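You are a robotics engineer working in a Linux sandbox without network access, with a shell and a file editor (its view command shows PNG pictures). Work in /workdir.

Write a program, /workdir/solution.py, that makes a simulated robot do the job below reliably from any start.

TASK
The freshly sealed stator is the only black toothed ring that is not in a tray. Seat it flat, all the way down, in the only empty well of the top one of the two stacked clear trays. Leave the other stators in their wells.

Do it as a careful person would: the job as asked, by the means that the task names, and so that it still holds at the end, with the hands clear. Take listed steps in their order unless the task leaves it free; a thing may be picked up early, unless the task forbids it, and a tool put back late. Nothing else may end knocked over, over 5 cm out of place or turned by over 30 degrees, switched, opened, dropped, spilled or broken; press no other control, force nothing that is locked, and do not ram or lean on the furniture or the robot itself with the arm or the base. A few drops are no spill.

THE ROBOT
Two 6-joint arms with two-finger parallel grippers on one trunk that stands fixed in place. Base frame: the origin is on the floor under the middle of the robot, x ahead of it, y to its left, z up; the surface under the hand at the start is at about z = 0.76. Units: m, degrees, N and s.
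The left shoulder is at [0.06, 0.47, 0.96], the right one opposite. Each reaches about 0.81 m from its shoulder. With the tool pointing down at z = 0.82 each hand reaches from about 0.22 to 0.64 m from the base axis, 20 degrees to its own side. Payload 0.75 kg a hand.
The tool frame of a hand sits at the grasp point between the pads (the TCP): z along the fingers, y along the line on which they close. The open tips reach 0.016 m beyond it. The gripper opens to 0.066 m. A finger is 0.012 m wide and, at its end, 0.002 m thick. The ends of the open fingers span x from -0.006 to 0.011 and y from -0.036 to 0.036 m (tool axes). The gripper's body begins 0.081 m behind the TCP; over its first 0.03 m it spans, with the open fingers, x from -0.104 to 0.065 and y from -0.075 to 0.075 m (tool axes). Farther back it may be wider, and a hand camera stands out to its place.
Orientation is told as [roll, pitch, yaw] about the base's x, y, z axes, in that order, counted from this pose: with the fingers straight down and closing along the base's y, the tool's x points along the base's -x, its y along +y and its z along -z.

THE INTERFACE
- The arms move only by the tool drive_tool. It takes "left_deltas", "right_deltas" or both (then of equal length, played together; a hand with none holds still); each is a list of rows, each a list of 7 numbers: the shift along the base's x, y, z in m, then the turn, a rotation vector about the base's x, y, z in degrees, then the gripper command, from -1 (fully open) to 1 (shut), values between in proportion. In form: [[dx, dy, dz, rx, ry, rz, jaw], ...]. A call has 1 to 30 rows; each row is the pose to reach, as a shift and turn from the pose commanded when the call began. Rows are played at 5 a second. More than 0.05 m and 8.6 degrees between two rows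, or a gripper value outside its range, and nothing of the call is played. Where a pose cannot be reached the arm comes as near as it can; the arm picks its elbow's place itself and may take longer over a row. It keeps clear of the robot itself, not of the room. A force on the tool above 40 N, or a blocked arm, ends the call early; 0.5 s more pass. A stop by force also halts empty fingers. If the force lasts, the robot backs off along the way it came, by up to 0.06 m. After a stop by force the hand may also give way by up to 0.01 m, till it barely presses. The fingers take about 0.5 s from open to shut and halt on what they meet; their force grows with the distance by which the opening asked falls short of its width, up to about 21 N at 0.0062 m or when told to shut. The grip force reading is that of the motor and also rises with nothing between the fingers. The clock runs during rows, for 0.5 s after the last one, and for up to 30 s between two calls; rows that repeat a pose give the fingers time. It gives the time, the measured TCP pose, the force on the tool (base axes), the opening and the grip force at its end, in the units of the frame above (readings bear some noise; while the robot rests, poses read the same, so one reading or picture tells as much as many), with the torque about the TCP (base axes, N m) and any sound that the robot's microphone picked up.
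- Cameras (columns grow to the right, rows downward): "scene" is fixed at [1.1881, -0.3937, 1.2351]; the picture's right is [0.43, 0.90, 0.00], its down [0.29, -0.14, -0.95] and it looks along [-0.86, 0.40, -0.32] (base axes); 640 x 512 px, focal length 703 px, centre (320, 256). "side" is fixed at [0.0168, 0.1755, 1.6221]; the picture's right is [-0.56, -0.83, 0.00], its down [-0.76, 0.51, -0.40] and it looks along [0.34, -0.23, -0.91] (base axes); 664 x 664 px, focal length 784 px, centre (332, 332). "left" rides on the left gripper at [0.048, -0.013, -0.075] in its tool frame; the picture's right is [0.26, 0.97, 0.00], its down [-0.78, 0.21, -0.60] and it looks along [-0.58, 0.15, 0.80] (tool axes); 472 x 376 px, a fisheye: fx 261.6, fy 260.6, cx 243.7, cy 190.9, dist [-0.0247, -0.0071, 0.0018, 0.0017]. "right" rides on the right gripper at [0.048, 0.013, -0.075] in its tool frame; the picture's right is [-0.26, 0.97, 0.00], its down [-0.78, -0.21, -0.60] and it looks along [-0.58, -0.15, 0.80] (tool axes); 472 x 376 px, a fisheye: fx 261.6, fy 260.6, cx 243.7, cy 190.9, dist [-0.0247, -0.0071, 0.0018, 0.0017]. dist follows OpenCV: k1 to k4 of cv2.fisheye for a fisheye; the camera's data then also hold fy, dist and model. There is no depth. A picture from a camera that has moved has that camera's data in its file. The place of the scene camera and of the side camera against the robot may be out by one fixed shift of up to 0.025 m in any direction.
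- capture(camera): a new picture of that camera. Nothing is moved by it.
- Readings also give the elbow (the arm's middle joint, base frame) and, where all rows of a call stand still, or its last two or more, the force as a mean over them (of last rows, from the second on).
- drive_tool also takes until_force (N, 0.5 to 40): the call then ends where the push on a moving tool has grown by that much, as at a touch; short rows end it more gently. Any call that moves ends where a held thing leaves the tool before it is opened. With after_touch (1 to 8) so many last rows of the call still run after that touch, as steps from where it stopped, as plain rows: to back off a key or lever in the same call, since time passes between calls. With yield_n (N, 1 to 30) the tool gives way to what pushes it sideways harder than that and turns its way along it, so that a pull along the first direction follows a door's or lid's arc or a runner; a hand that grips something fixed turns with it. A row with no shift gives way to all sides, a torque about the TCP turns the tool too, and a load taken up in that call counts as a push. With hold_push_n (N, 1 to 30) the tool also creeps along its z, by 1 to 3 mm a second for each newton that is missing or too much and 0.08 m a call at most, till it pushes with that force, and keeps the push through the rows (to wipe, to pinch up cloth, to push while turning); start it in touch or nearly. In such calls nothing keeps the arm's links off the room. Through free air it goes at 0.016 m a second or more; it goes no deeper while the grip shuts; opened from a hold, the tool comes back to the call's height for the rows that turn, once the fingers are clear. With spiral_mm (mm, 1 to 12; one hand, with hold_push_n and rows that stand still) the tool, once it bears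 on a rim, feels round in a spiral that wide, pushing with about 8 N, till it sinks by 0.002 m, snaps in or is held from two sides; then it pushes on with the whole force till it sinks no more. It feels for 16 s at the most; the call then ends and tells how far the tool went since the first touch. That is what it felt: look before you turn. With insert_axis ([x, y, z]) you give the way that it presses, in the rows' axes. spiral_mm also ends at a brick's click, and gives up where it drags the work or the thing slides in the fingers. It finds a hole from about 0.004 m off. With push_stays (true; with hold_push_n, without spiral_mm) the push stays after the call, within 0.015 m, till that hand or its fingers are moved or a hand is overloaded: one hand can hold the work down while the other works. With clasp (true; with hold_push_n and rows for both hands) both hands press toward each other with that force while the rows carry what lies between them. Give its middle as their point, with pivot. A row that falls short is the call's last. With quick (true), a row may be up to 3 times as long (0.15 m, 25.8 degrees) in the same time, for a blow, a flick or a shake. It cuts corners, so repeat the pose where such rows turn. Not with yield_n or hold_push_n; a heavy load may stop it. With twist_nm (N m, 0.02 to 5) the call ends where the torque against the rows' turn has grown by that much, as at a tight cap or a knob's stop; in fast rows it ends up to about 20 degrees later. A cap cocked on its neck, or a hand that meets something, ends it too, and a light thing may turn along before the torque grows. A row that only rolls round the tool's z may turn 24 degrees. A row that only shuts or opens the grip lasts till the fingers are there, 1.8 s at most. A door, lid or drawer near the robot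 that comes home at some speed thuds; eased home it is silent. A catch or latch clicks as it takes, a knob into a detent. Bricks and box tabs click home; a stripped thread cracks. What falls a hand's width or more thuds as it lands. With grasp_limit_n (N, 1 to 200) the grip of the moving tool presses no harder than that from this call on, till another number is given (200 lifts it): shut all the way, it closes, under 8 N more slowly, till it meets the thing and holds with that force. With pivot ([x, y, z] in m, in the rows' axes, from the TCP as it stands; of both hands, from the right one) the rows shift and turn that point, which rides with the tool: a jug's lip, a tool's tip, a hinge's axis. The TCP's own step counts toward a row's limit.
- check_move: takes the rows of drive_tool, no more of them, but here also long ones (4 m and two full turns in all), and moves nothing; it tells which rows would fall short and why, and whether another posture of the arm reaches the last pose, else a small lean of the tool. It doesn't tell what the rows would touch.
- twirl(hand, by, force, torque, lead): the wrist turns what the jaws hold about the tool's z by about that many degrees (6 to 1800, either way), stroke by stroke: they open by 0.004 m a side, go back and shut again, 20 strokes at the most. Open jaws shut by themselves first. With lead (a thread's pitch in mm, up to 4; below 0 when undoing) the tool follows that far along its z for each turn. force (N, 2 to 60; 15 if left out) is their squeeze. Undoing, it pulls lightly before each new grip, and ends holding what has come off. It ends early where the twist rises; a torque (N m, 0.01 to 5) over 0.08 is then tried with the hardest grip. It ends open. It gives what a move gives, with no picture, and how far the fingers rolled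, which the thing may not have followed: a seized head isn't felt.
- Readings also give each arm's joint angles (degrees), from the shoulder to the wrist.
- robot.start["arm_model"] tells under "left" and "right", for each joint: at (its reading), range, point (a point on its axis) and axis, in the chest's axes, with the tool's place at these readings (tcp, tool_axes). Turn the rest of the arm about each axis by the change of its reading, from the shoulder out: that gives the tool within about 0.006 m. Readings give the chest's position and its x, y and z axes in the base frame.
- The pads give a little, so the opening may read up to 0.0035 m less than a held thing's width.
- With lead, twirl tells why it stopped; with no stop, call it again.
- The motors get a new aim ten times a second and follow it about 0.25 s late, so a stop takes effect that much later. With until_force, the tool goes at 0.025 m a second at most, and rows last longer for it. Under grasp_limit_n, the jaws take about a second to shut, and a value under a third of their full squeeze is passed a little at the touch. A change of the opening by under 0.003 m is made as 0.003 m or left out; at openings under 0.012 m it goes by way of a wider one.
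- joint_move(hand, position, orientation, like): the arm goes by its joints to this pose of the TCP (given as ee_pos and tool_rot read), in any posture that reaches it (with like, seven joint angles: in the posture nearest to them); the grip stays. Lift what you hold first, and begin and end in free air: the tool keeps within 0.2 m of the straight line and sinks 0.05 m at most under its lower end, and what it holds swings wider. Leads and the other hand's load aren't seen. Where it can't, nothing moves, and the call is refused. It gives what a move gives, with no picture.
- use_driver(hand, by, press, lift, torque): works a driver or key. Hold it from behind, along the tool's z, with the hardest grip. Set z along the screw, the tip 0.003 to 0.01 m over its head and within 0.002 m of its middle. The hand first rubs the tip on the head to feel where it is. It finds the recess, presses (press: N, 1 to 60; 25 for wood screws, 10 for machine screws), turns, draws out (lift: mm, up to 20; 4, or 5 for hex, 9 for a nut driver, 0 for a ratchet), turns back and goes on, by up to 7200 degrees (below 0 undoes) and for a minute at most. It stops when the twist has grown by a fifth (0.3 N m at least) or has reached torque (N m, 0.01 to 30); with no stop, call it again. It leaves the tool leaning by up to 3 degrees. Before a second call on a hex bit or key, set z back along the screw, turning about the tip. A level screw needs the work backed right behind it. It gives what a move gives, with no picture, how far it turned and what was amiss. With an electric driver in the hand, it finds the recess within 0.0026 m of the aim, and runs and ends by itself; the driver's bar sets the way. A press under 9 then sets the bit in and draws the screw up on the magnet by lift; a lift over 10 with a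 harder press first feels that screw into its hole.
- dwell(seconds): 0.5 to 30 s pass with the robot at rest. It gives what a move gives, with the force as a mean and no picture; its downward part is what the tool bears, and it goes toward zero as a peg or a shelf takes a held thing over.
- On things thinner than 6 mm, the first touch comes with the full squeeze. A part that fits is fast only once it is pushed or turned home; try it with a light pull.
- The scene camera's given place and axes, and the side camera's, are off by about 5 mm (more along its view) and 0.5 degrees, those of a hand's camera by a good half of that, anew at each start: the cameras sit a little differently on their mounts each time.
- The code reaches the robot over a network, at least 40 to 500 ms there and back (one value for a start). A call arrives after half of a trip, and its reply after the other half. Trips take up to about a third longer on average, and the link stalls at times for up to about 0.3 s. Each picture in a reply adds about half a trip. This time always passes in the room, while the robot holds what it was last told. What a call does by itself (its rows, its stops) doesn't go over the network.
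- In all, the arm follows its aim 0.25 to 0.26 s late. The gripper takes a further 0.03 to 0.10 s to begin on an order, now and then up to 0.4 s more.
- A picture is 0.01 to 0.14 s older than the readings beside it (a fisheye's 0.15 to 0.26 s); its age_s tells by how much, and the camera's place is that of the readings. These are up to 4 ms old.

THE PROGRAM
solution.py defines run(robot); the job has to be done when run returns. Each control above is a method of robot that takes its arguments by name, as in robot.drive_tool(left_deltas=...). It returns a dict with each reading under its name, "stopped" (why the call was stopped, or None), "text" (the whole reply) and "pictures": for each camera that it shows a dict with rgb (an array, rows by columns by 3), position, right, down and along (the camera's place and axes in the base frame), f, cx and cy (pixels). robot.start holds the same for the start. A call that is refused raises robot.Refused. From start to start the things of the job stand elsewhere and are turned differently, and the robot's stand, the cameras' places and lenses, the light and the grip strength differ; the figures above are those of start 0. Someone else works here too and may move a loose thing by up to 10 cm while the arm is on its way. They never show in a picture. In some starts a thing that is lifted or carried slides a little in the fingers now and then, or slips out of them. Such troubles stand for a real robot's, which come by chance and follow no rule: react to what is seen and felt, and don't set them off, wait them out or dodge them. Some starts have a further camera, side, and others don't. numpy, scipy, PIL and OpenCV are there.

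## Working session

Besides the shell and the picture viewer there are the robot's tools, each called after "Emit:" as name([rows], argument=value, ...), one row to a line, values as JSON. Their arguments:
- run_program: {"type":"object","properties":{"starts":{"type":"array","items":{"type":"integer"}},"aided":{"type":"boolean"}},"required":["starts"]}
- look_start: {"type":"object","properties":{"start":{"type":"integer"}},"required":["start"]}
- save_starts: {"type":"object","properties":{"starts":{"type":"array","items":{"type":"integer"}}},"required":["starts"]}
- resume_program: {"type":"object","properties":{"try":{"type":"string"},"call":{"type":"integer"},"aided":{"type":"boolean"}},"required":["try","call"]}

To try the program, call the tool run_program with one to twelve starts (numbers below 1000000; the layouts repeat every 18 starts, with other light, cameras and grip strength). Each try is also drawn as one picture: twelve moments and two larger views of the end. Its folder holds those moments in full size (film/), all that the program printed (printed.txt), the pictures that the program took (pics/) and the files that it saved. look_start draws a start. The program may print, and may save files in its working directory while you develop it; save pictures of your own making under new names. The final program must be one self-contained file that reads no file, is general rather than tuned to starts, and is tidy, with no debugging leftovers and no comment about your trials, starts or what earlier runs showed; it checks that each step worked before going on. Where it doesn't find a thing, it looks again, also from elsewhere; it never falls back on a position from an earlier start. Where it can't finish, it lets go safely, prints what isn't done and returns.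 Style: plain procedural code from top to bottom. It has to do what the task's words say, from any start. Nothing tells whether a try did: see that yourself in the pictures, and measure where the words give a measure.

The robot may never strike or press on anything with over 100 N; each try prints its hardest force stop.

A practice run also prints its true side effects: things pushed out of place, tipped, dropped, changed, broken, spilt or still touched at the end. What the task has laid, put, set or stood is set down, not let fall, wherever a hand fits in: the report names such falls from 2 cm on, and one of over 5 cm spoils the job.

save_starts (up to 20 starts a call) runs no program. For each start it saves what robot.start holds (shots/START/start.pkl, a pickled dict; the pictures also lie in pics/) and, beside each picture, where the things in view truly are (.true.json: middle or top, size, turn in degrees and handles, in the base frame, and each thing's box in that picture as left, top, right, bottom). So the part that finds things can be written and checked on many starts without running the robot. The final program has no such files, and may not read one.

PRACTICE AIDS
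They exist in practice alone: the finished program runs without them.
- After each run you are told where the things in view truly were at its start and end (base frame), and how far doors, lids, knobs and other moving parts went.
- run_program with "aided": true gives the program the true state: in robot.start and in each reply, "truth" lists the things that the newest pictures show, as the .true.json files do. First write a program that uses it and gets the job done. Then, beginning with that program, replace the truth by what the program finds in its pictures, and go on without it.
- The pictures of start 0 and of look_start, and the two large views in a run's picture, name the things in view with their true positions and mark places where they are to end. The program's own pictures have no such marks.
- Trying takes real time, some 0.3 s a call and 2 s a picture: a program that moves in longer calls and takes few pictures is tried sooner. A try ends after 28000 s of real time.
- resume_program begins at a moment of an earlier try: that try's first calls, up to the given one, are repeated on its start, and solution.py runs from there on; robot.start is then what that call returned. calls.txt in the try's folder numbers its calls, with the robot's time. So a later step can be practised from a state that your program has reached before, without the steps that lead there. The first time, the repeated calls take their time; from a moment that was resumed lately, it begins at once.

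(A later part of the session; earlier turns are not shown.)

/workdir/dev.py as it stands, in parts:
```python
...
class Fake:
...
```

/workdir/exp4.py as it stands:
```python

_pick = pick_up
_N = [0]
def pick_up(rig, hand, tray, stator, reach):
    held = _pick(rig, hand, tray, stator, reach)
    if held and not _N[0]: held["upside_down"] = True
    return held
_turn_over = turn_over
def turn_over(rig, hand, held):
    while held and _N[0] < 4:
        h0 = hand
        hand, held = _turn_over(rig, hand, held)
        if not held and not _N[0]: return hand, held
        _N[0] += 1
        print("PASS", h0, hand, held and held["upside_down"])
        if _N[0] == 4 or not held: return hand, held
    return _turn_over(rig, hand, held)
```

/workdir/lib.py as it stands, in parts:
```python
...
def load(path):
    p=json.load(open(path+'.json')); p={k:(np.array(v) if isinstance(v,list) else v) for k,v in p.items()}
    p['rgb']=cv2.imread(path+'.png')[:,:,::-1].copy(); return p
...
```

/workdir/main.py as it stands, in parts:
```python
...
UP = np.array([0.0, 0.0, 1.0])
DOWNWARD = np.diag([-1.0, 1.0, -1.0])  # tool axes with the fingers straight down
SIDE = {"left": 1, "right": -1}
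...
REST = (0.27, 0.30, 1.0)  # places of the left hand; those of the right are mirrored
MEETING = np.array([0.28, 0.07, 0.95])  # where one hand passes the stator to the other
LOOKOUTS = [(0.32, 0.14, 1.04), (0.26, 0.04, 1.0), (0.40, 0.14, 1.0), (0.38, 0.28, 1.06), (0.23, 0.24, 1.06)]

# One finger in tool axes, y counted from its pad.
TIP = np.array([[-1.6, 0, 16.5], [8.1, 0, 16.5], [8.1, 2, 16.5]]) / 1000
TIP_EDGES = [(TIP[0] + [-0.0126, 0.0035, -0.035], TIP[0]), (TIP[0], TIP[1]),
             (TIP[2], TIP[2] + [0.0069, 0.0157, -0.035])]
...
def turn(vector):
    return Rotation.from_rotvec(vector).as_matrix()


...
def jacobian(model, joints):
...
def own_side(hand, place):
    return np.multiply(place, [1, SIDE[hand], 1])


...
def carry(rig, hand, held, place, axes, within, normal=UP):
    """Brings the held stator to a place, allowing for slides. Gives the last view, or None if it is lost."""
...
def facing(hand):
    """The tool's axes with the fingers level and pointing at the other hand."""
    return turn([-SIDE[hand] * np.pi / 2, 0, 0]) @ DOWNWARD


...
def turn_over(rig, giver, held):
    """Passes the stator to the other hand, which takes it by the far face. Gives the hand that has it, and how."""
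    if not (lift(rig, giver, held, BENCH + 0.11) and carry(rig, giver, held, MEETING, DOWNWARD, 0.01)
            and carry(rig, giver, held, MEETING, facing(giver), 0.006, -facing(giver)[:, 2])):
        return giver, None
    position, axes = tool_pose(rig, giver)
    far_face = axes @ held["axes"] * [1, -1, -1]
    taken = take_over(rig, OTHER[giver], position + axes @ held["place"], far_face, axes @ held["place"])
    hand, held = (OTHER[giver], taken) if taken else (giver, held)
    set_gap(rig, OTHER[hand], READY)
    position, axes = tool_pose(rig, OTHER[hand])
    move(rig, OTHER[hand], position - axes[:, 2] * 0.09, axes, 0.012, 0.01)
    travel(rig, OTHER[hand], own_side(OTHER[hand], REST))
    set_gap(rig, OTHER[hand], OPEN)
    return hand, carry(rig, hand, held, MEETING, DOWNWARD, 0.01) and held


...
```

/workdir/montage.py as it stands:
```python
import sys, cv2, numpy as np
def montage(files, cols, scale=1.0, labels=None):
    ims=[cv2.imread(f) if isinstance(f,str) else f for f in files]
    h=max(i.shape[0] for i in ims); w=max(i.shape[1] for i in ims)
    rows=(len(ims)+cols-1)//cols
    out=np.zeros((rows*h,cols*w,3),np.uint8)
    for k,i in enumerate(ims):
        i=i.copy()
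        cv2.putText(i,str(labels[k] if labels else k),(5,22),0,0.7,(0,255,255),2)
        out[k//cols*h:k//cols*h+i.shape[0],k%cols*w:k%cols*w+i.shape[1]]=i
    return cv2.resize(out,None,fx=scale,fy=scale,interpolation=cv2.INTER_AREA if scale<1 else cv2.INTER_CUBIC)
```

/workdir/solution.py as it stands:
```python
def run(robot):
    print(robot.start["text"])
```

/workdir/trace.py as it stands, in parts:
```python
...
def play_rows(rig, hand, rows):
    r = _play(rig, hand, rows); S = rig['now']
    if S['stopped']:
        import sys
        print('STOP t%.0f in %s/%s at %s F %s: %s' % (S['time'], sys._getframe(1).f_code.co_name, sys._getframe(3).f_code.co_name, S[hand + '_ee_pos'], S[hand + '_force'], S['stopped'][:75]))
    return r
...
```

```bash
cd /workdir; cat > a15.py <<'E'
from dev import *
from scipy.optimize import least_squares
S=Fake(7).start
def fk(m,q):
    spin,off=np.eye(3),np.zeros(3); pts=[]
    for i,a in zip((0,1,3,4,5,6),q):
        ax,p=np.array(m['axis'][i]),np.array(m['point'][i]); pts.append(spin@p+off)
        l=turn(ax*(a-np.radians(m['at'][i]))); spin,off=spin@l,off+spin@(p-l@p)
    return spin@m['tcp']+off+S['chest position'], spin@np.array(m['tool_axes']).T, np.array(pts)+S['chest position']
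def path(h,q,p,A,n=16):
    m=S['arm_model'][h]; p0,A0,_=fk(m,q); rv=Rotation.from_matrix(A@A0.T).as_rotvec(); Q=[]
    for s in np.linspace(0,1,n)[1:]:
        pp,AA=p0+(p-p0)*s,turn(rv*s)@A0
        for _ in range(6):
            a,b,_=fk(m,q); e=np.r_[pp-a,Rotation.from_matrix(AA@b.T).as_rotvec()]
            q=q+np.clip(np.linalg.pinv(jacobian(m,q))@e,-0.3,0.3)
        Q.append(q)
    return np.array(Q)
print(S['arm_model']['left']['range'])
for M in ((0.28,0.07,0.95),(0.33,0.03,0.95),(0.38,0.02,0.96),(0.44,0.0,0.96),(0.50,0.0,0.96)):
  print(M)
  for h in SIDE:
    m=S['arm_model'][h]; q0=np.radians(np.delete(m['at'],2))
    q0=path(h,q0,own_side(h,(0.33,0.2,0.98)),DOWNWARD)[-1]
    R=[]
    for lean,roll,back,dz in [(l,0,0,d) for l in (-20,20) for d in (-0.025,0.025)]+[(-20,r,b,0.025) for r in (-45,0,45) for b in (0,0.12)]:
        A=facing(h)@turn([0,0,np.radians(roll)])@turn([0,np.radians(lean),0])
        Q=np.degrees(path(h,q0,np.array(M)+UP*dz-A[:,2]*(0.01+back),A))
        R.append(np.r_[Q[-1],np.abs(Q[:,4]).min()])
    R=np.array(R); print(' ',h,'min',R.min(0).round(0),'max',R.max(0).round(0))
E
python a15.py
```

```text
[[-175.0, 175.0], [-104.0, 70.0], [0.0, 0.0], [2.0, 178.0], [-175.0, 175.0], [-105.0, 126.0], [-175.0, 175.0]]
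(0.28, 0.07, 0.95)
  left min [  33.  -21.  119.  102.   42. -137.   18.] max [ 54.  31. 164. 163. 108.  -4.  57.]
  right min [  50.   -1.   95.  110.   29. -130.   10.] max [ 67.  42. 142. 176.  92. -24.  52.]
(0.33, 0.03, 0.95)
  left min [  34.   -8.  103.  101.   40. -129.   18.] max [ 51.  38. 152. 159.  99.  -6.  58.]
  right min [  42.   -1.   93.  104.   34. -127.   15.] max [ 57.  43. 143. 165.  93. -11.  56.]
(0.38, 0.02, 0.96)
  left min [  30.   -2.   90.   98.   39. -122.   21.] max [ 45.  43. 142. 152.  93.  -0.  61.]
  right min [  37.    2.   83.   99.   35. -122.   19.] max [ 50.  46. 137. 156.  89.  -2.  60.]
(0.44, 0.0, 0.96)
  left min [  28.    8.   70.   95.   38. -115.   23.] max [ 41.  52. 129. 145.  87.   5.  63.]
  right min [  28.    8.   70.   95.   38. -115.   23.] max [ 42.  53. 129. 145.  87.   5.  63.]
(0.5, 0.0, 0.96)
  left min [  24.   17.   44.   92.   40. -108.   26.] max [ 37.  65. 117. 137.  83.  15.  66.]
  right min [  24.   17.   44.   92.   40. -108.   26.] max [ 37.  65. 117. 137.  83.  15.  66.]
```

```bash
cd /workdir; python - <<'E'
s=open('main.py').read()
def rep(a,b,n=1):
    global s
    assert s.count(a)==n,(s.count(a),a)
    s=s.replace(a,b)
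rep('MEETING = np.array([0.28, 0.07, 0.95])  # where one hand passes the stator to the other\n','')
rep('''

# One finger in tool axes''','''
MEETING = (0.43, 0.0, 0.98)  # where one hand passes the stator to the other
WAY_IN = (0.33, 0.2, 0.98)  # turning level from here keeps the wrist off its dead point

# One finger in tool axes''')
rep('carry(rig, giver, held, MEETING, DOWNWARD, 0.01)','carry(rig, giver, held, own_side(giver, WAY_IN), DOWNWARD, 0.01)')
rep('carry(rig, hand, held, MEETING, DOWNWARD, 0.01) and held','carry(rig, hand, held, own_side(hand, WAY_IN), DOWNWARD, 0.01) and held')
open('main.py','w').write(s)
t=open('trace.py').read()
t=t.replace("    if S['stopped']:\n        import sys","    if 'out of reach' in S['text']: print('STOP-SHORT t%.0f' % S['time'], [l for l in S['text'].splitlines() if 'out of reach' in l][0][:200])\n    if S['stopped']:\n        import sys")
open('trace.py','w').write(t)
E
cat main.py exp4.py trace.py > solution.py; python -c "import ast;ast.parse(open('solution.py').read())"
```

```text
(no output)
```

Emit:
run_program(starts=[7,28], aided=true)

```text
start 7: the program ran to its end; ended at 223 s after 142 calls; force stops 0; side effects: none; picture: runs/017_start7/film.png
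truly, at the start (base frame, m): sealed stator middle [0.385, 0.041, 0.773], turned 125.0 degrees; upper tray empty well top [0.45, -0.104, 0.789], turned -90.0 degrees; nozzle cap middle [0.52, 0.2, 0.784], turned -90.0 degrees; bare stator middle [0.34, -0.225, 0.802], turned -90.0 degrees; bare stator middle [0.45, -0.223, 0.802], turned -90.0 degrees; grooved block middle [0.32, 0.3, 0.765], turned -90.0 degrees; drip pan middle [0.528, 0.26, 0.768], turned -89.0 degrees; bare stator middle [0.34, -0.104, 0.802], turned -90.0 degrees; bare stator middle [0.34, -0.343, 0.802], turned -90.0 degrees; upper stator tray middle [0.504, -0.225, 0.805], turned -90.0 degrees; bare stator middle [0.45, -0.343, 0.802], turned -90.0 degrees; bare stator middle [0.338, -0.106, 0.774], turned -109.0 degrees; sealant tube middle [0.612, 0.06, 0.77], turned 0.0 degrees; bare stator middle [0.339, -0.346, 0.774], turned 165.0 degrees; lower stator tray middle [0.503, -0.226, 0.778], turned -90.0 degrees; bare stator middle [0.449, -0.346, 0.774], turned -144.0 degrees
truly, at the end (base frame, m): sealed stator middle [0.453, -0.1, 0.802], turned 155.0 degrees; upper tray empty well top [0.45, -0.104, 0.789], turned -90.0 degrees; bare stator middle [0.34, -0.104, 0.802], turned -90.0 degrees; grooved block middle [0.32, 0.3, 0.765], turned -90.0 degrees; bare stator middle [0.34, -0.225, 0.802], turned -90.0 degrees; bare stator middle [0.45, -0.223, 0.802], turned -90.0 degrees; bare stator middle [0.338, -0.106, 0.774], turned -109.0 degrees; upper stator tray middle [0.504, -0.225, 0.805], turned -90.0 degrees; bare stator middle [0.56, -0.105, 0.802], turned 160.0 degrees; lower stator tray middle [0.503, -0.226, 0.778], turned -90.0 degrees; bare stator middle [0.558,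 -0.226, 0.802], turned -165.0 degrees; bare stator middle [0.558, -0.105, 0.774], turned -7.0 degrees; bare stator middle [0.34, -0.343, 0.802], turned -90.0 degrees; rag middle [0.361, 0.499, 0.769], its own corners [[0.281, 0.51, 0.761], [0.29, 0.42, 0.767], [0.449, 0.51, 0.766], [0.427, 0.562, 0.76]], 59% lying open; bare stator middle [0.45, -0.343, 0.802], turned -90.0 degrees; bare stator middle [0.559, -0.225, 0.774], turned 130.0 degrees
  pick_up -> held([  6.2 -25.   10. ] n[-18.9   0.1]) 
PASS right left True
PASS left right False
PASS right left True
PASS left right False
  turn_over -> [right, held([  3.2 -25.4  10.4] n[3.9 4.4])] 
  is_seated -> True off [ 6.2  4.5 -3.4]
Done: the sealed stator lies flat in the well, level with its neighbours.
cpu 35 s

start 28: the program ran to its end; ended at 505 s after 267 calls; force stops 0; side effects: tube was pushed out of place; picture: runs/017_start28/film.png
truly, at the start (base frame, m): sealed stator middle [0.374, 0.058, 0.773], turned -111.0 degrees; upper tray empty well top [0.4, -0.104, 0.789], turned -90.0 degrees; bare stator middle [0.29, -0.104, 0.802], turned -90.0 degrees; bare stator middle [0.29, -0.225, 0.802], turned -90.0 degrees; bare stator middle [0.4, -0.223, 0.802], turned -90.0 degrees; bare stator middle [0.288, -0.106, 0.774], turned -109.0 degrees; upper stator tray middle [0.454, -0.225, 0.805], turned -90.0 degrees; nozzle cap middle [0.47, 0.2, 0.784], turned -90.0 degrees; lower stator tray middle [0.453, -0.226, 0.778], turned -90.0 degrees; bare stator middle [0.29, -0.343, 0.802], turned -90.0 degrees; bare stator middle [0.51, -0.105, 0.802], turned 160.0 degrees; bare stator middle [0.508, -0.226, 0.802], turned -165.0 degrees; bare stator middle [0.4, -0.343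, 0.802], turned -90.0 degrees; sealant tube middle [0.562, 0.06, 0.77], turned 0.0 degrees; bare stator middle [0.508, -0.105, 0.774], turned -7.0 degrees; bare stator middle [0.289, -0.346, 0.774], turned 165.0 degrees
truly, at the end (base frame, m): sealed stator middle [0.399, -0.105, 0.802], turned 159.0 degrees; upper tray empty well top [0.396, -0.108, 0.789], turned -89.0 degrees; bare stator middle [0.287, -0.108, 0.802], turned -89.0 degrees; grooved block middle [0.27, 0.3, 0.765], turned -90.0 degrees; bare stator middle [0.289, -0.23, 0.802], turned -89.0 degrees; bare stator middle [0.288, -0.106, 0.774], turned -109.0 degrees; bare stator middle [0.399, -0.226, 0.802], turned -89.0 degrees; upper stator tray middle [0.453, -0.228, 0.805], turned -89.0 degrees; bare stator middle [0.507, -0.106, 0.802], turned 161.0 degrees; lower stator tray middle [0.453, -0.226, 0.778], turned -90.0 degrees; bare stator middle [0.507, -0.227, 0.802], turned -164.0 degrees; nozzle cap middle [0.47, 0.2, 0.784], turned -90.0 degrees; bare stator middle [0.508, -0.105, 0.774], turned -7.0 degrees; drip pan middle [0.478, 0.261, 0.768], turned -88.0 degrees; bare stator middle [0.291, -0.348, 0.802], turned -89.0 degrees; bare stator middle [0.509, -0.226, 0.774], turned 130.0 degrees
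  pick_up -> held([ 4.9 26.2 11.7] n[-18.8  -0.6]) 
PASS right right True
PASS right left True
PASS left right False
PASS right left True
  turn_over -> [left, held([ 5.2 24.4  9.5] n[-19.   0.])] 
  pick_up -> None 
  pick_up -> held([ 6.  25.6 12.5] n[-19.3   0.2]) 
STOP t307 in drive/move at [0.3635, 0.0497, 0.8825] F [1.5, 2.0, -0.4]: stopped in row 8 (right hand): the held thing left the tool; the commanded 
  turn_over -> [right, None] 
  pick_up -> held([  6.  -25.1  12.4] n[-19.8  -0.4]) 
STOP t350 in drive/move at [0.4652, 0.0407, 0.8811] F [-7.5, 6.0, -2.8]: stopped in row 8 (left hand): the held thing left the tool; the commanded p
  turn_over -> [left, None] 
  pick_up -> held([ 4.8 25.9  9.8] n[-18.2  -0.4]) 
  turn_over -> [right, held([ 4.9 26.9 13.1] n[-15.2  -1.1])] 
  is_seated -> True off [ 3.8  2.6 -3.9]
Done: the sealed stator lies flat in the well, level with its neighbours.
cpu 72 s
```

View /workdir/runs/017_start28/film.png

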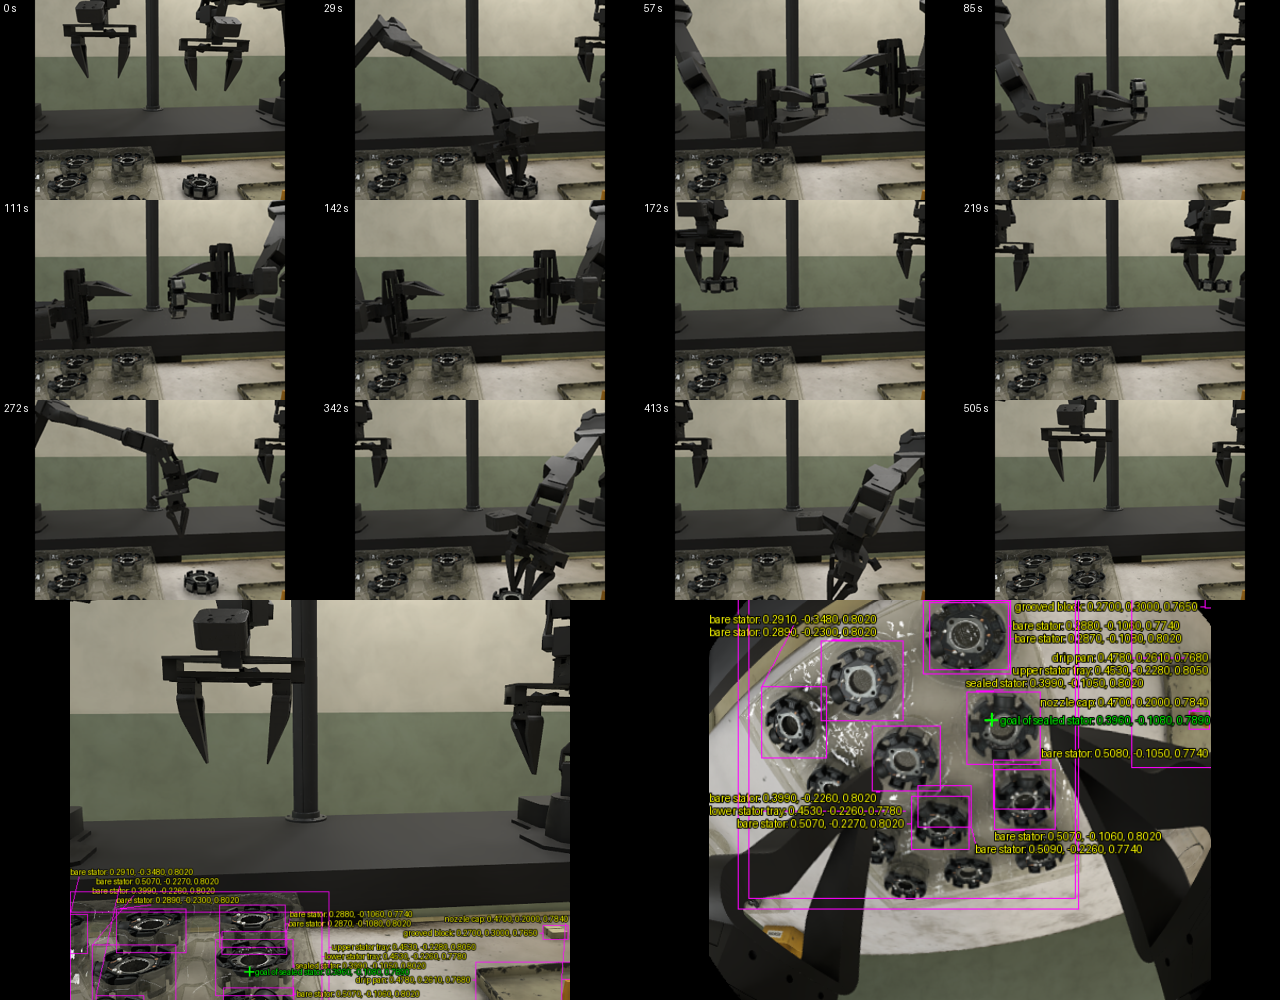

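```bash
cd /workdir; python - <<'E'
import pickle
L=pickle.load(open('runs/017_start28/log.pkl','rb')); last=None
for i,e in enumerate(L):
    t=[t for t in e['truth'] or [] if 'tube' in t['name']]
    s=[t for t in e['truth'] or [] if 'sealed' in t['name']]
    if t and t[0]['centre']!=last: last=t[0]['centre']; print(i,e['S']['time'],e['tag'],e['cam'],t[0]['centre'],t[0].get('yaw'),t[0].get('size'),s and s[0]['centre'])
E
sed -n '/STOP t307/,$p' runs/017_start28/trace.txt | cut -c1-190 | head -90
```

```text
0 0.0 find_tray right [0.562, 0.06, 0.77] 0.0 [0.025, 0.038, 0.171] [0.374, 0.058, 0.773]
66 400.0 pick_up left [0.57, 0.061, 0.77] -35.0 [0.025, 0.038, 0.171] [0.501, 0.005, 0.773]
STOP t307 in drive/move at [0.3635, 0.0497, 0.8825] F [1.5, 2.0, -0.4]: stopped in row 8 (right hand): the held thing left the tool; the commanded 
      t307 right to [0.3635 0.0509 0.8836] rot [-2.3, -19.8, 40.0] err [-0.   1.2  1.1] [ 0.5 -0.1 -0.2] F [1.5, 2.0, -0.4] reach 0.553 stop
  held_stator -> None held([ 6.  25.6 12.5] n[-19.3   0.2]) at [0.346  0.0685 0.8688] gap 0.0
  turn_over -> [right, None] 
      t311 right to [ 0.32 -0.14  1.04] rot [-2.9, -1.8, 0.5] err [-0.2 -2.5 -5.8] [ 1.8 -0.3 -0.5] F [10.3, 15.6, 4.2] reach 0.505 
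      t314 right to [ 0.3247 -0.1111  1.0223] rot [-1.1, -2.1, 0.6] err [-0.1 -2.3  4.1] [ 0.   0.  -0.6] F [-10.1, -15.1, -4.3] reach 0.517 
    #53 look right overlook TRUTH [0.439, 0.025, 0.773] yaw 62.0 tilt 180
  read_tray -> tray([ 0.3948 -0.0908  0.8021] steps [[-0.1085, -0.0094], [0.0119, -0.1188]] cells 12 n[ 0.1 -0.9]) 
  overlook -> view 
  sealed_in -> fit([0.4258 0.0405 0.7656] n[-4.1 -4. ] yaw 68 s0.85 c0.57) 
  find_sealed -> fit([0.4258 0.0405 0.7656] n[-4.1 -4. ] yaw 68 s0.85 c0.57) 
  is_seated -> False off [ 30.4 134.7 -36.4]
  plan_grip -> None 
  plan_grip -> grip([19.2 16.1 11.7] lean 5) 
  choose_hand -> [left, 0.548] 
      t324 right to [ 0.27 -0.3   1.  ] rot [0.4, -2.4, -0.1] err [ 1.8  1.7 -6. ] [-0.6  0.5  0.1] F [8.8, 9.8, 5.7] reach 0.361 
  plan_grip -> grip([19.2 16.1 11.7] lean 5) 
      t328 left to [0.408  0.0573 0.889 ] rot [4.5, -10.1, 22.5] err [ 2.8 -1.7 18.2] [-2.1 -1.2 -0.3] F [-12.0, 16.5, -0.2] reach 0.552 
      t329 left to [0.408  0.0573 0.889 ] rot [2.1, -10.2, 22.6] err [-1.4  0.5  2.9] [ 0.1 -0.2  0.1] F [14.5, -18.9, -1.9] reach 0.552 
    #54 look left pick_up TRUTH [0.439, 0.025, 0.773] yaw 62.0 tilt 180
     track fit([0.4427 0.0383 0.7679] n[-1.1 -2.9] yaw 64 s0.86 c0.97)
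  plan_grip -> grip([ 18.  -17.4  12. ] lean 20) 
      t335 left to [0.4642 0.0419 0.8706] rot [-0.6, -16.0, -70.8] err [ 1.9 -0.9  1.7] [-0.7 -3.   0.4] F [-16.2, 15.2, -0.8] reach 0.541 
      t338 left to [0.4649 0.0436 0.8356] rot [2.5, -17.5, -71.7] err [2.1 0.8 0.8] [-0.3  0.3  0.4] F [3.8, -3.1, 4.6] reach 0.534 
    #55 look left pinch TRUTH [0.439, 0.025, 0.773] yaw 62.0 tilt 180
     track fit([0.4403 0.033  0.768 ] n[ 2.6 -0.6] yaw 64 s0.80 c0.93)
  shows_underside -> True 
      t340 left to [0.4656 0.041  0.807 ] rot [-2.4, -19.3, -70.0] err [-2.7  0.4 -1.9] [ 0.7  0.2 -0.5] F [-15.2, 14.2, 2.1] reach 0.538 
      t341 left to [0.4656 0.041  0.807 ] rot [-2.2, -18.1, -71.1] err [2.  0.7 0.3] [-0.5 -0.   0.5] F [-14.1, 14.3, 1.8] reach 0.538 
    #56 look left pinch TRUTH [0.439, 0.025, 0.773] yaw 62.0 tilt 180
     track fit([0.4413 0.0313 0.7682] n[3.  0.1] yaw 63 s0.77 c0.86)
      t344 left to [0.4654 0.0397 0.7789] rot [-3.4, -19.5, -69.7] err [-0.1 -1.  -1.8] [ 0.5 -0.2 -0.7] F [2.0, -3.7, 6.3] reach 0.537 
    #57 look left pinch TRUTH [0.439, 0.025, 0.773] yaw 62.0 tilt 180
     track fit([0.4427 0.0301 0.7683] n[3.9 0.8] yaw 64 s0.73 c0.76)
    #58 look left held_stator TRUTH [0.437, 0.028, 0.773] yaw 56.0 tilt 179
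     track fit([0.4405 0.0335 0.7685] n[2.8 0.7] yaw 58 s0.71 c0.72)
  held_stator -> view held([  6.  -25.1  12.4] n[-19.8  -0.4]) at [0.4405 0.0335 0.7685] gap 0.0277
  pinch -> held([  6.  -25.1  12.4] n[-19.8  -0.4]) 
  pick_up -> held([  6.  -25.1  12.4] n[-19.8  -0.4]) 
STOP t350 in drive/move at [0.4652, 0.0407, 0.8811] F [-7.5, 6.0, -2.8]: stopped in row 8 (left hand): the held thing left the tool; the commanded p
      t350 left to [0.4648 0.0404 0.8836] rot [-0.5, -18.8, -71.0] err [-0.4 -0.3  2.5] [-0.9 -0.4  0.1] F [-7.5, 6.0, -2.8] reach 0.542 stop
  held_stator -> None held([  6.  -25.1  12.4] n[-19.8  -0.4]) at [0.4408 0.0341 0.8676] gap 0.0
  turn_over -> [left, None] 
      t353 left to [0.32 0.14 1.04] rot [2.3, -1.1, -0.3] err [-3.   5.1 -6.7] [-2.3  1.1  0.3] F [1.1, 0.6, -8.8] reach 0.505 
      t358 left to [0.27 0.3  1.  ] rot [-0.8, -0.1, 0.1] err [ 3.6 -5.6 -6.6] [ 0.8  0.1 -0.1] F [8.5, -8.3, 4.6] reach 0.361 
      t361 right to [ 0.3254 -0.1142  1.022 ] rot [-1.9, -1.2, 0.0] err [-1.3 -2.7 13.5] [ 1.7 -0.7  0. ] F [-10.6, -15.7, -6.9] reach 0.515 
    #59 look right overlook TRUTH [0.501, 0.005, 0.773] yaw 29.0 tilt 180
  read_tray -> tray([ 0.395  -0.0939  0.8013] steps [[-0.0114, 0.1179], [-0.108, -0.0091]] cells 12 n[-0.2  0.4]) 
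  overlook -> view 
  sealed_in -> None 
    #60 look left find_sealed TRUTH [0.501, 0.005, 0.773] yaw 29.0 tilt 180
  sealed_in -> None 
    #61 look scene find_sealed TRUTH [0.501, 0.005, 0.773] yaw 29.0 tilt 180
  sealed_in -> None 
    #62 look side find_sealed TRUTH [0.501, 0.005, 0.773] yaw 29.0 tilt 180
  sealed_in -> None 
      t376 right to [ 0.27 -0.3   1.  ] rot [0.4, -2.8, -0.1] err [ 2.9  0.7 -4.5] [-1.   0.7  0.1] F [9.1, 8.9, 3.7] reach 0.361 
      t378 left to [0.32 0.14 1.04] rot [1.2, 0.4, -0.1] err [-1.5  5.7  8.4] [-1.2 -0.4  0.1] F [-9.0, 12.7, -6.9] reach 0.505 
    #63 look left find_sealed TRUTH [0.501, 0.005, 0.773] yaw 29.0 tilt 180
  sealed_in -> None 
      t382 left to [0.27 0.3  1.  ] rot [-0.8, -0.6, -0.2] err [ 1.7 -0.5 -2.9] [0.8 0.6 0.2] F [7.8, -7.4, 2.8] reach 0.361 
      t385 right to [ 0.32 -0.14  1.04] rot [-1.8, -1.7, 0.1] err [-1.6 -3.2 10.6] [ 1.2 -0.4 -0.1] F [-10.4, -14.6, -8.9] reach 0.505 
    #64 look right find_sealed TRUTH [0.501, 0.005, 0.773] yaw 29.0 tilt 180
  sealed_in -> None 
      t391 right to [ 0.27 -0.3   1.  ] rot [0.4, -2.8, -0.2] err [ 1.4  1.4 -5.7] [-1.   0.7  0.2] F [10.7, 7.5, 5.3] reach 0.361 
      t394 left to [0.26 0.04 1.  ] rot [1.6, -0.1, 0.2] err [ 2.7 -0.7 11.5] [-1.6  0.1 -0.2] F [-7.4, 17.6, -5.5] reach 0.532 
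    #65 look left find_sealed TRUTH [0.501, 0.005, 0.773] yaw 29.0 tilt 180
  sealed_in -> fit([0.5085 0.0315 0.7596] n[ 0.7 -2.4] yaw 31 s0.86 c1.00) 
  find_sealed -> fit([0.5085 0.0315 0.7596] n[ 0.7 -2.4] yaw 31 s0.86 c1.00) 
  is_seated -> False off [114.  123.9 -41.6]
  plan_grip -> None 
  plan_grip -> None 
  plan_grip -> None 
  plan_grip -> grip([17.4 18.  12. ] lean 20) 
  choose_hand -> [left, 0.585] 
  plan_grip -> grip([17.4 18.  12. ] lean 20) 
      t400 left to [0.495  0.058  0.8868] rot [2.0, -18.4, -15.1] err [-1.5 -0.9  3.3] [ 0.2 -0.4  0.3] F [-16.4, 14.3, -0.9] reach 0.560 
    #66 look left pick_up TRUTH [0.501, 0.005, 0.773] yaw 29.0 tilt 180
     track fit([0.5053 0.016  0.7659] n[-0.1 -1.8] yaw 32 s0.87 c0.99)
  plan_grip -> grip([-17.4  18.   12. ] lean 20) 
      t405 left to [0.4809 0.0189 0.8679] rot [-1.5, -18.8, -102.9] err [-1.5  2.  -4.7] [ 0.3 -1.2  0.2] F [1.6, -2.3, 3.4] reach 0.594 
      t408 left to [0.481  0.02   0.8329] rot [-0.8, -17.8, -103.3] err [ 2.1 -1.5  3.8] [-0.5 -0.3  0.4] F [13.9, -10.4, -3.4] reach 0.588 
      t410 left to [0.481  0.02   0.8329] rot [0.0, -18.6, -102.8] err [-2.4  1.4 -1.1] [ 0.4  0.2 -0.3] F [-2.9, 2.0, -6.5] reach 0.588 
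    #67 look left pinch TRUTH [0.501, 0.005, 0.773] yaw 29.0 tilt 180
     track fit([0.5022 0.0126 0.7674] n[ 2.6 -0.9] yaw 31 s0.79 c0.97)
  shows_underside -> True 
      t412 left to [0.4799 0.0185 0.8085] rot [-2.7, -19.7, -103.6] err [ 1.9 -0.4 -3.7] [0.  0.2 0.1] F [6.3, -5.1, 4.0] reach 0.592 
      t413 left to [0.4799 0.0185 0.8085] rot [-3.6, -19.7, -102.6] err [ 0.6 -1.6  2.6] [-0.2 -0.6 -0.6] F [-23.9, 19.3, 0.4] reach 0.592 
      t414 left to [0.4799 0.0185 0.8085] rot [-2.2, -19.7, -104.2] err [-0.4  2.3 -1.3] [0.1 0.6 0.6] F [-2.8, 4.2, -6.3] reach 0.592 
    #68 look left pinch TRUTH [0.501, 0.005, 0.773] yaw 29.0 tilt 180
```

```bash
cd /workdir; sed -n '/take_over TRUTH/,/PASS right right/p' runs/017_start28/trace.txt | cut -c1-190 | head -45; echo ...; sed -n '/PASS right left True/,$p' runs/017_start28/trace.txt | grep -n -B14 "pick_up -> None" | cut -c1-190; echo ...; tail -48 runs/017_start28/trace.txt | cut -c1-210; python - <<'E'
import pickle
L=pickle.load(open('runs/017_start28/log.pkl','rb')); last=None
for i,e in enumerate(L):
    t=[t for t in e['truth'] or [] if 'upper stator tray' in t['name']]
    if t and t[0]['centre']!=last: last=t[0]['centre']; print(i,e['S']['time'],e['tag'],e['cam'],t[0]['centre'],t[0].get('yaw'))
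E
```

```text
    #10 look left take_over TRUTH [0.444, -0.005, 0.989] yaw 171.0 tilt 95
     track None
     track fit([ 0.449  -0.0085  1.0014] n[ 2.9 86.8] yaw 176 s0.57 c1.00)
     track fit([ 0.449  -0.0086  1.0014] n[ 2.9 86.8] yaw 176 s0.57 c1.00)
     track None
     track None
     track None
     track None
     track None
     track None
      t57 left to [0.452  0.0577 1.028 ] rot [-88.0, 0.1, 17.1] err [-1.3  0.8  8.7] [-0.5 -0.4  0. ] F [-11.2, 8.3, 1.3] reach 0.407 
      t58 left to [0.452  0.0577 1.028 ] rot [-88.5, -0.2, 17.2] err [0.  0.9 0.9] [-0.1 -0.  -0.1] F [11.1, -6.2, -6.2] reach 0.407 
    #11 look left pinch TRUTH [0.444, -0.005, 0.992] yaw 171.0 tilt 95
     track fit([ 0.4477 -0.0101  1.0008] n[ 9.5 80.5] yaw 169 s0.39 c0.97)
  shows_underside -> True 
      t60 left to [0.454  0.0288 1.0267] rot [-89.3, -0.2, 10.3] err [ 0.2 -0.3 -0.2] [0.6 0.3 0.2] F [-12.3, 6.5, 3.0] reach 0.439 
    #12 look left pinch TRUTH [0.444, -0.005, 0.993] yaw 171.0 tilt 95
     track None
  pinch -> None 
  take_over -> None 
      t64 left to [0.4377 0.1176 1.028 ] rot [-89.3, -0.4, 10.1] err [ 1.1  0.2 -3.1] [-0.   0.2  0.2] F [12.7, -7.0, -5.0] reach 0.382 
      t68 left to [0.27 0.3  1.  ] rot [-1.0, 0.7, -1.9] err [  2.   -0.4 -14. ] [ 1.  -0.7  1.9] F [10.0, -6.4, 2.1] reach 0.361 
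      t75 right to [ 0.3316 -0.2257  0.9936] rot [-4.3, -5.8, 4.3] err [  1.7   0.3 -11.5] [-1.  -4.2 -4. ] F [-2.8, -3.7, -11.1] reach 0.424 
      t76 right to [ 0.3316 -0.2257  0.9936] rot [-5.5, -9.9, 0.9] err [0.9 0.4 2.9] [ 0.2 -0.1 -0.4] F [10.5, 10.3, 0.9] reach 0.424 
    #13 look right held_stator TRUTH [0.331, -0.205, 0.974] yaw -131.0 tilt 4
     track fit([ 0.3275 -0.2007  0.9733] n[0.3 3.7] yaw -125 s0.65 c0.70)
  held_stator -> view held([ 5.3 26.7 14.7] n[-8.4 -0.8]) at [ 0.3275 -0.2007  0.9733] gap 0.0258
PASS right right True
    #17 look left take_over TRUTH [0.443, -0.006, 0.987] yaw 176.0 tilt 92
     track fit([ 0.452  -0.0127  0.9994] n[-3.6 86.4] yaw 4 s0.50 c1.00)
     track fit([ 0.4485 -0.0092  0.9996] n[-0.5 88.9] yaw -178 s0.51 c1.00)
     track fit([ 0.4508 -0.0117  0.9998] n[-1.8 88.2] yaw -178 s0.47 c1.00)
     track None
     track None
     track None
     track None
     track None
     track None
      t98 left to [0.445  0.0582 1.0233] rot [-92.3, -5.2, 21.1] err [-4.2 -0.7  7.6] [-0.6 -0.1 -0.5] F [-9.6, 8.2, 3.1] reach 0.391 
      t99 left to [0.445  0.0582 1.0233] rot [-92.8, -5.1, 20.3] err [ 2.5  1.  -1. ] [-0.1  0.   0.4] F [11.2, -9.4, -6.1] reach 0.391 
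    #18 look left pinch TRUTH [0.444, -0.006, 0.987] yaw 176.0 tilt 92
     track fit([ 0.4485 -0.0092  0.9973] n[ 1.1 88.5] yaw 178 s0.50 c0.95)
  shows_underside -> True 
      t101 left to [0.4466 0.0303 1.0228] rot [-90.6, -4.9, 19.2] err [-1.9 -0.6  2. ] [-0.1 -0.1 -0.3] F [-10.6, 8.7, 2.8] reach 0.413 
    #19 look left pinch TRUTH [0.444, -0.006, 0.987] yaw 176.0 tilt 92
...
128-  is_seated -> False off [-125.2  134.4  -41.1]
129-  plan_grip -> grip([  1.3 -25.   11.9] lean 10) 
130-  choose_hand -> [right, 0.548] 
131-  plan_grip -> grip([  1.3 -25.   11.9] lean 10) 
132-      t262 right to [0.2962 0.0305 0.8892] rot [3.1, -10.5, 85.5] err [0.3 0.5 2.2] [-1.9 -3.  -0.4] F [-10.5, -19.5, -0.6] reach 0.542 
133-      t264 right to [0.2962 0.0305 0.8892] rot [-0.3, -8.7, 85.6] err [-1.4  1.4  0.5] [0.1 0.2 0. ] F [-9.7, -20.4, -2.8] reach 0.542 
134-    #45 look right pick_up TRUTH [0.266, 0.029, 0.773] yaw 83.0 tilt 180
135-     track fit([0.265  0.0315 0.7711] n[-2.3 -2.6] yaw -136 s0.83 c0.99)
136-  plan_grip -> grip([-18.6  16.8  11.9] lean 10) 
137-      t268 right to [0.2873 0.0294 0.8389] rot [-4.4, -12.1, 90.1] err [0.3 3.  2.7] [ 0.1  0.1 -0.1] F [6.1, 11.1, 1.7] reach 0.511 
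138-      t269 right to [0.2873 0.0294 0.8389] rot [-4.2, -12.3, 89.7] err [ 0.3 -1.1 -2.1] [-0.1 -0.1  0.2] F [-6.4, -15.7, 1.4] reach 0.511 
139-    #46 look right pinch TRUTH [0.354, 0.065, 0.773] yaw 78.0 tilt 180
140-     track None
141-  pinch -> None 
142:  pick_up -> None 
...
    #78 look right held_stator TRUTH [0.429, 0.005, 0.978] yaw 178.0 tilt 92
     track fit([0.4169 0.0125 0.97  ] n[ -1.9 -87.5] yaw 149 s0.56 c0.70)
  held_stator -> view held([ 4.6 25.5 12.2] n[-17.7  -1. ]) at [0.4169 0.0125 0.97  ] gap 0.0286
  pinch -> held([ 4.6 25.5 12.2] n[-17.7  -1. ]) 
  take_over -> held([ 4.6 25.5 12.2] n[-17.7  -1. ]) 
      t463 left to [0.4168 0.1023 1.0058] rot [-93.9, 0.5, 11.6] err [ 2.1  0.6 -4.8] [ 0.7 -0.2  0.1] F [11.1, -8.2, -7.3] reach 0.362 
      t467 left to [0.27 0.3  1.  ] rot [-1.4, 1.2, -1.7] err [  0.5   0.8 -13.8] [ 1.4 -1.2  1.7] F [10.6, -7.1, 2.4] reach 0.361 
      t474 right to [ 0.3306 -0.2253  0.9934] rot [-2.0, -17.3, 4.4] err [  3.1   3.7 -10.2] [ 0.2 -2.4 -4. ] F [-2.4, -5.4, -10.2] reach 0.395 
      t475 right to [ 0.3306 -0.2253  0.9934] rot [-2.2, -19.3, -0.2] err [-0.6 -1.6  6.3] [ 0.5 -0.5  0.7] F [1.7, 1.4, 5.7] reach 0.395 
    #79 look right held_stator TRUTH [0.334, -0.203, 0.972] yaw 179.0 tilt 1
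     track fit([ 0.3308 -0.1972  0.9724] n[-2.   0.4] yaw -131 s0.61 c0.69)
  held_stator -> view held([ 4.9 26.9 13.1] n[-15.2  -1.1]) at [ 0.3308 -0.1972  0.9724] gap 0.0273
  turn_over -> [right, held([ 4.9 26.9 13.1] n[-15.2  -1.1])] 
      t477 right to [ 0.3317 -0.2238  1.0169] rot [-1.7, -17.4, -0.2] err [-0.1  1.1 -2.2] [-0.1  0.1 -0.2] F [-0.8, 0.9, -12.2] reach 0.416 
    #80 look right held_stator TRUTH [0.334, -0.203, 1.005] yaw 179.0 tilt 3
     track fit([ 0.3313 -0.1984  1.0052] n[ 0.2 -0.8] yaw -131 s0.63 c0.70)
  held_stator -> view held([ 4.4 26.8 12.7] n[-15.5  -1.9]) at [ 0.3313 -0.1984  1.0052] gap 0.0273
      t481 right to [ 0.3858 -0.1173  0.8755] rot [-3.5, -18.1, -19.8] err [5.1 6.2 8.9] [ 1.7 -0.2 -0.1] F [-9.0, -14.6, -1.0] reach 0.481 
      t483 right to [ 0.3858 -0.1173  0.8755] rot [-1.7, -17.6, -20.8] err [-1.2 -1.3 -1.4] [-0.1 -0.1  0.4] F [-3.9, -2.5, -10.9] reach 0.481 
    #81 look right held_stator TRUTH [0.399, -0.098, 0.864] yaw 158.0 tilt 3
     track fit([ 0.3957 -0.0913  0.8635] n[-0.6  0.6] yaw -152 s0.60 c0.69)
  held_stator -> view held([ 4.2 26.6 11.9] n[-14.7  -1.5]) at [ 0.3957 -0.0913  0.8635] gap 0.0273
  follow_tray -> 3 tray([ 0.3953 -0.0969  0.806 ] steps [[-0.0116, 0.1179], [-0.1079, -0.0093]] cells 12 n[0.5 0.3])
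      t485 right to [ 0.387  -0.1217  0.8644] rot [-1.7, -16.4, -20.1] err [1.6 0.9 0.8] [-0.2 -0.1 -0.3] F [2.2, 4.4, 3.3] reach 0.478 
    #82 look right held_stator TRUTH [0.397, -0.104, 0.85] yaw 159.0 tilt 4
     track fit([ 0.393  -0.0979  0.8491] n[ 1.8 -1.2] yaw -150 s0.62 c0.70)
  held_stator -> view held([ 4.9 26.2 12.9] n[-16.3  -2.3]) at [ 0.393  -0.0979  0.8491] gap 0.0273
  follow_tray -> 3 tray([ 0.3942 -0.098   0.8036] steps [[-0.0116, 0.1179], [-0.1079, -0.0093]] cells 12 n[1.  0.3])
      t489 right to [ 0.3864 -0.1223  0.8307] rot [-3.2, -17.9, -20.0] err [0.6 0.9 1.6] [0.4 0.1 0.1] F [0.4, -0.4, 3.0] reach 0.473 
      t490 right to [ 0.3864 -0.1223  0.8137] rot [-2.6, -17.8, -20.0] err [-1.7 -0.8 -3.1] [-0.2  0.2 -0.1] F [1.1, 2.6, 6.6] reach 0.471 
  lower -> None 
    #83 look right held_stator TRUTH [0.401, -0.104, 0.803] yaw 158.0 tilt 1
     track fit([ 0.3965 -0.0968  0.8017] n[0.2 0.5] yaw -151 s0.68 c0.69)
  held_stator -> view held([ 4.9 26.5 12.2] n[-15.7  -2. ]) at [ 0.3965 -0.0968  0.8017] gap 0.0271
  put_in_well -> True 
      t496 right to [ 0.3891 -0.1216  0.8607] rot [-2.0, -17.8, -20.1] err [-1.4 -1.5 -5.3] [-0.3  0.1 -0.1] F [-0.5, -0.5, -8.1] reach 0.478 
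      t497 right to [ 0.3905 -0.1201  0.885 ] rot [-2.1, -17.8, -20.2] err [-0.4  0.6 -0.9] [ 0.1 -0.   0.1] F [-1.6, -1.5, -8.9] reach 0.484 
      t500 right to [ 0.32 -0.14  1.04] rot [0.6, -1.4, -1.0] err [-6.6 -5.1 -1.9] [-1.2 -0.7  1. ] F [-1.7, -0.6, -9.5] reach 0.505 
      t503 left to [0.27 0.3  1.  ] rot [0.3, 0.2, -0.1] err [-2.2  2.4  3.9] [-0.3 -0.2  0.1] F [1.5, 0.1, 6.2] reach 0.361 
      t504 right to [ 0.3242 -0.118   1.0236] rot [-1.0, -2.3, 0.4] err [ 1.2 -2.3  1.9] [ 0.4  0.2 -0.4] F [-6.6, -11.0, -2.1] reach 0.513 
    #84 look right overlook TRUTH [0.399, -0.105, 0.802] yaw 159.0 tilt 0
  read_tray -> None 
  follow_tray -> 6 tray([ 0.3918 -0.0963  0.8026] steps [[-0.013, 0.1177], [-0.1078, -0.0106]] cells 12 n[0.8 0.1])
  overlook -> view 
  sealed_in -> fit([ 0.3986 -0.0933  0.7997] n[-3.4 -0.1] yaw 165 s0.78 c1.00) 
  find_sealed -> fit([ 0.3986 -0.0933  0.7997] n[-3.4 -0.1] yaw 165 s0.78 c1.00) 
  is_seated -> True off [ 3.8  2.6 -3.9]
Done: the sealed stator lies flat in the well, level with its neighbours.
0 0.0 find_tray right [0.454, -0.225, 0.805] -90.0
84 504.2 overlook right [0.453, -0.228, 0.805] -89.0
```

```bash
cd /workdir; for d in runs/0{08,09,10,11,13,14,15,17}*; do grep -B1 "is_seated -> True" $d/trace.txt | tr '\n' ' ' | sed 's/find_sealed -> fit//; s/is_seated -> True//' | cut -c1-150; echo " $d"; done | grep off
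```

```text
  ([ 0.4044 -0.1036  0.7976] n[-4.8  0.1] yaw 88 s0.81 c1.00)     off [ 6.6  0.7 -2.6] 
  ([ 0.407  -0.0463  0.7966] n[-3.4  0.3] yaw 159 s0.78 c1.00)     off [ 7.  -1.5 -3.8] 
  ([ 0.4478 -0.1059  0.8002] n[-2.4 -1.1] yaw 35 s0.79 c0.99)     off [ 1.   0.2 -1.6] 
  ([ 0.4551 -0.1074  0.7984] n[-2.9  0.5] yaw -39 s0.78 c1.00)     off [ 6.9 -0.4 -4.2] 
  ([ 0.4522 -0.1021  0.7989] n[-3.3  0.7] yaw -84 s0.82 c0.99)     off [ 6.5  0.2 -3.4] 
  ([ 0.4063 -0.1098  0.7999] n[-2.6  0.8] yaw -110 s0.81 c1.00)     off [ 1.8 -0.5 -3.4] 
  ([ 0.4438 -0.1043  0.8019] n[-2.6 -1. ] yaw 10 s0.77 c1.00)     off [ 0.9  1.6 -1.3] 
  ([ 0.4535 -0.0955  0.7976] n[-2.9 -0.1] yaw 157 s0.77 c0.98)     off [ 6.5 -1.6 -3.8] 
  ([ 0.4064 -0.1113  0.7996] n[-2.7 -0.2] yaw 89 s0.82 c1.00)     off [ 4.4  1.4 -2.8] 
  ([ 0.3991 -0.0968  0.7967] n[-3.6  0.1] yaw -175 s0.80 c1.00)     off [ 6.6  0.5 -4.4] 
  ([ 0.398  -0.1071  0.799 ] n[-3.4  0.1] yaw -39 s0.78 c0.97)     off [ 1.9  2.3 -2.7] 
  ([ 0.4582 -0.1057  0.7985] n[-2.1 -0.2] yaw 70 s0.79 c1.00)     off [ 7.5 -0.  -3.7] 
  ([ 0.3944 -0.1448  0.8017] n[-3.7 -0.4] yaw 11 s0.78 c0.99)     off [ 4.1  0.7 -1.9] 
  ([ 0.3993 -0.0558  0.8005] n[-2.3  0.6] yaw -86 s0.79 c0.98)     off [ 4.  -2.7 -4. ] 
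  ([ 0.4006 -0.0952  0.7977] n[-3.4  1.3] yaw -36 s0.78 c0.99)     off [ 5.4  1.4 -3.2] 
  ([ 0.4554 -0.1008  0.7988] n[-3.2  0.1] yaw -78 s0.79 c0.97)     off [ 2.9  3.8 -4.1] 
  ([ 0.4008 -0.0966  0.7975] n[-3.1  0.3] yaw -163 s0.79 c1.00)     off [ 4.8 -0.8 -2.8] 
  ([ 0.4537 -0.1066  0.7979] n[-2.8  0.4] yaw -119 s0.80 c1.00)     off [ 6.   1.2 -3.3] 
  ([ 0.3958 -0.1447  0.801 ] n[-4.5  2.5] yaw 19 s0.54 c0.99)     off [ 4.2  2.2 -3.7] 
  ([ 0.4496 -0.1032  0.8033] n[-3.  -0.5] yaw 9 s0.77 c1.00)     off [ 4.   4.1 -1.9] 
  ([ 0.4093 -0.1122  0.7981] n[-4.3  0.3] yaw -121 s0.80 c1.00)     off [ 5.5  0.9 -3.6] 
  ([ 0.3999 -0.0992  0.7995] n[-5.  -0.5] yaw -38 s0.77 c0.99)     off [ 4.9  3.4 -0.7] 
  ([ 0.3995 -0.0948  0.7969] n[-3.3  0.7] yaw -79 s0.82 c1.00)     off [ 3.2 -0.2 -3.4] 
  ([ 0.3948 -0.1456  0.8002] n[-2.8 -0.2] yaw 71 s0.78 c0.99)     off [ 3.2  0.1 -3.1] 
  ([ 0.3989 -0.093   0.7985] n[-3.5 -1.5] yaw 20 s0.78 c0.98)     off [ 3.8  2.9 -2.3] 
  ([ 0.4079 -0.1168  0.799 ] n[-2.9  1.1] yaw -169 s0.80 c1.00)     off [ 3.2 -0.1 -2.9] 
  ([ 0.4561 -0.1038  0.7987] n[-3.5  0.8] yaw -39 s0.78 c1.00)     off [ 3.6  1.3 -4.4] 
  ([ 0.4014 -0.0461  0.7963] n[-4.1  0.8] yaw 4 s0.80 c1.00)     off [ 5.4  1.3 -3.1] 
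  ([ 0.3986 -0.0933  0.7997] n[-3.4 -0.1] yaw 165 s0.78 c1.00)     off [ 3.8  2.6 -3.9] 
  ([ 0.4532 -0.1032  0.799 ] n[-2.6  0.4] yaw 153 s0.77 c0.99)     off [ 6.2  4.5 -3.4] 
```

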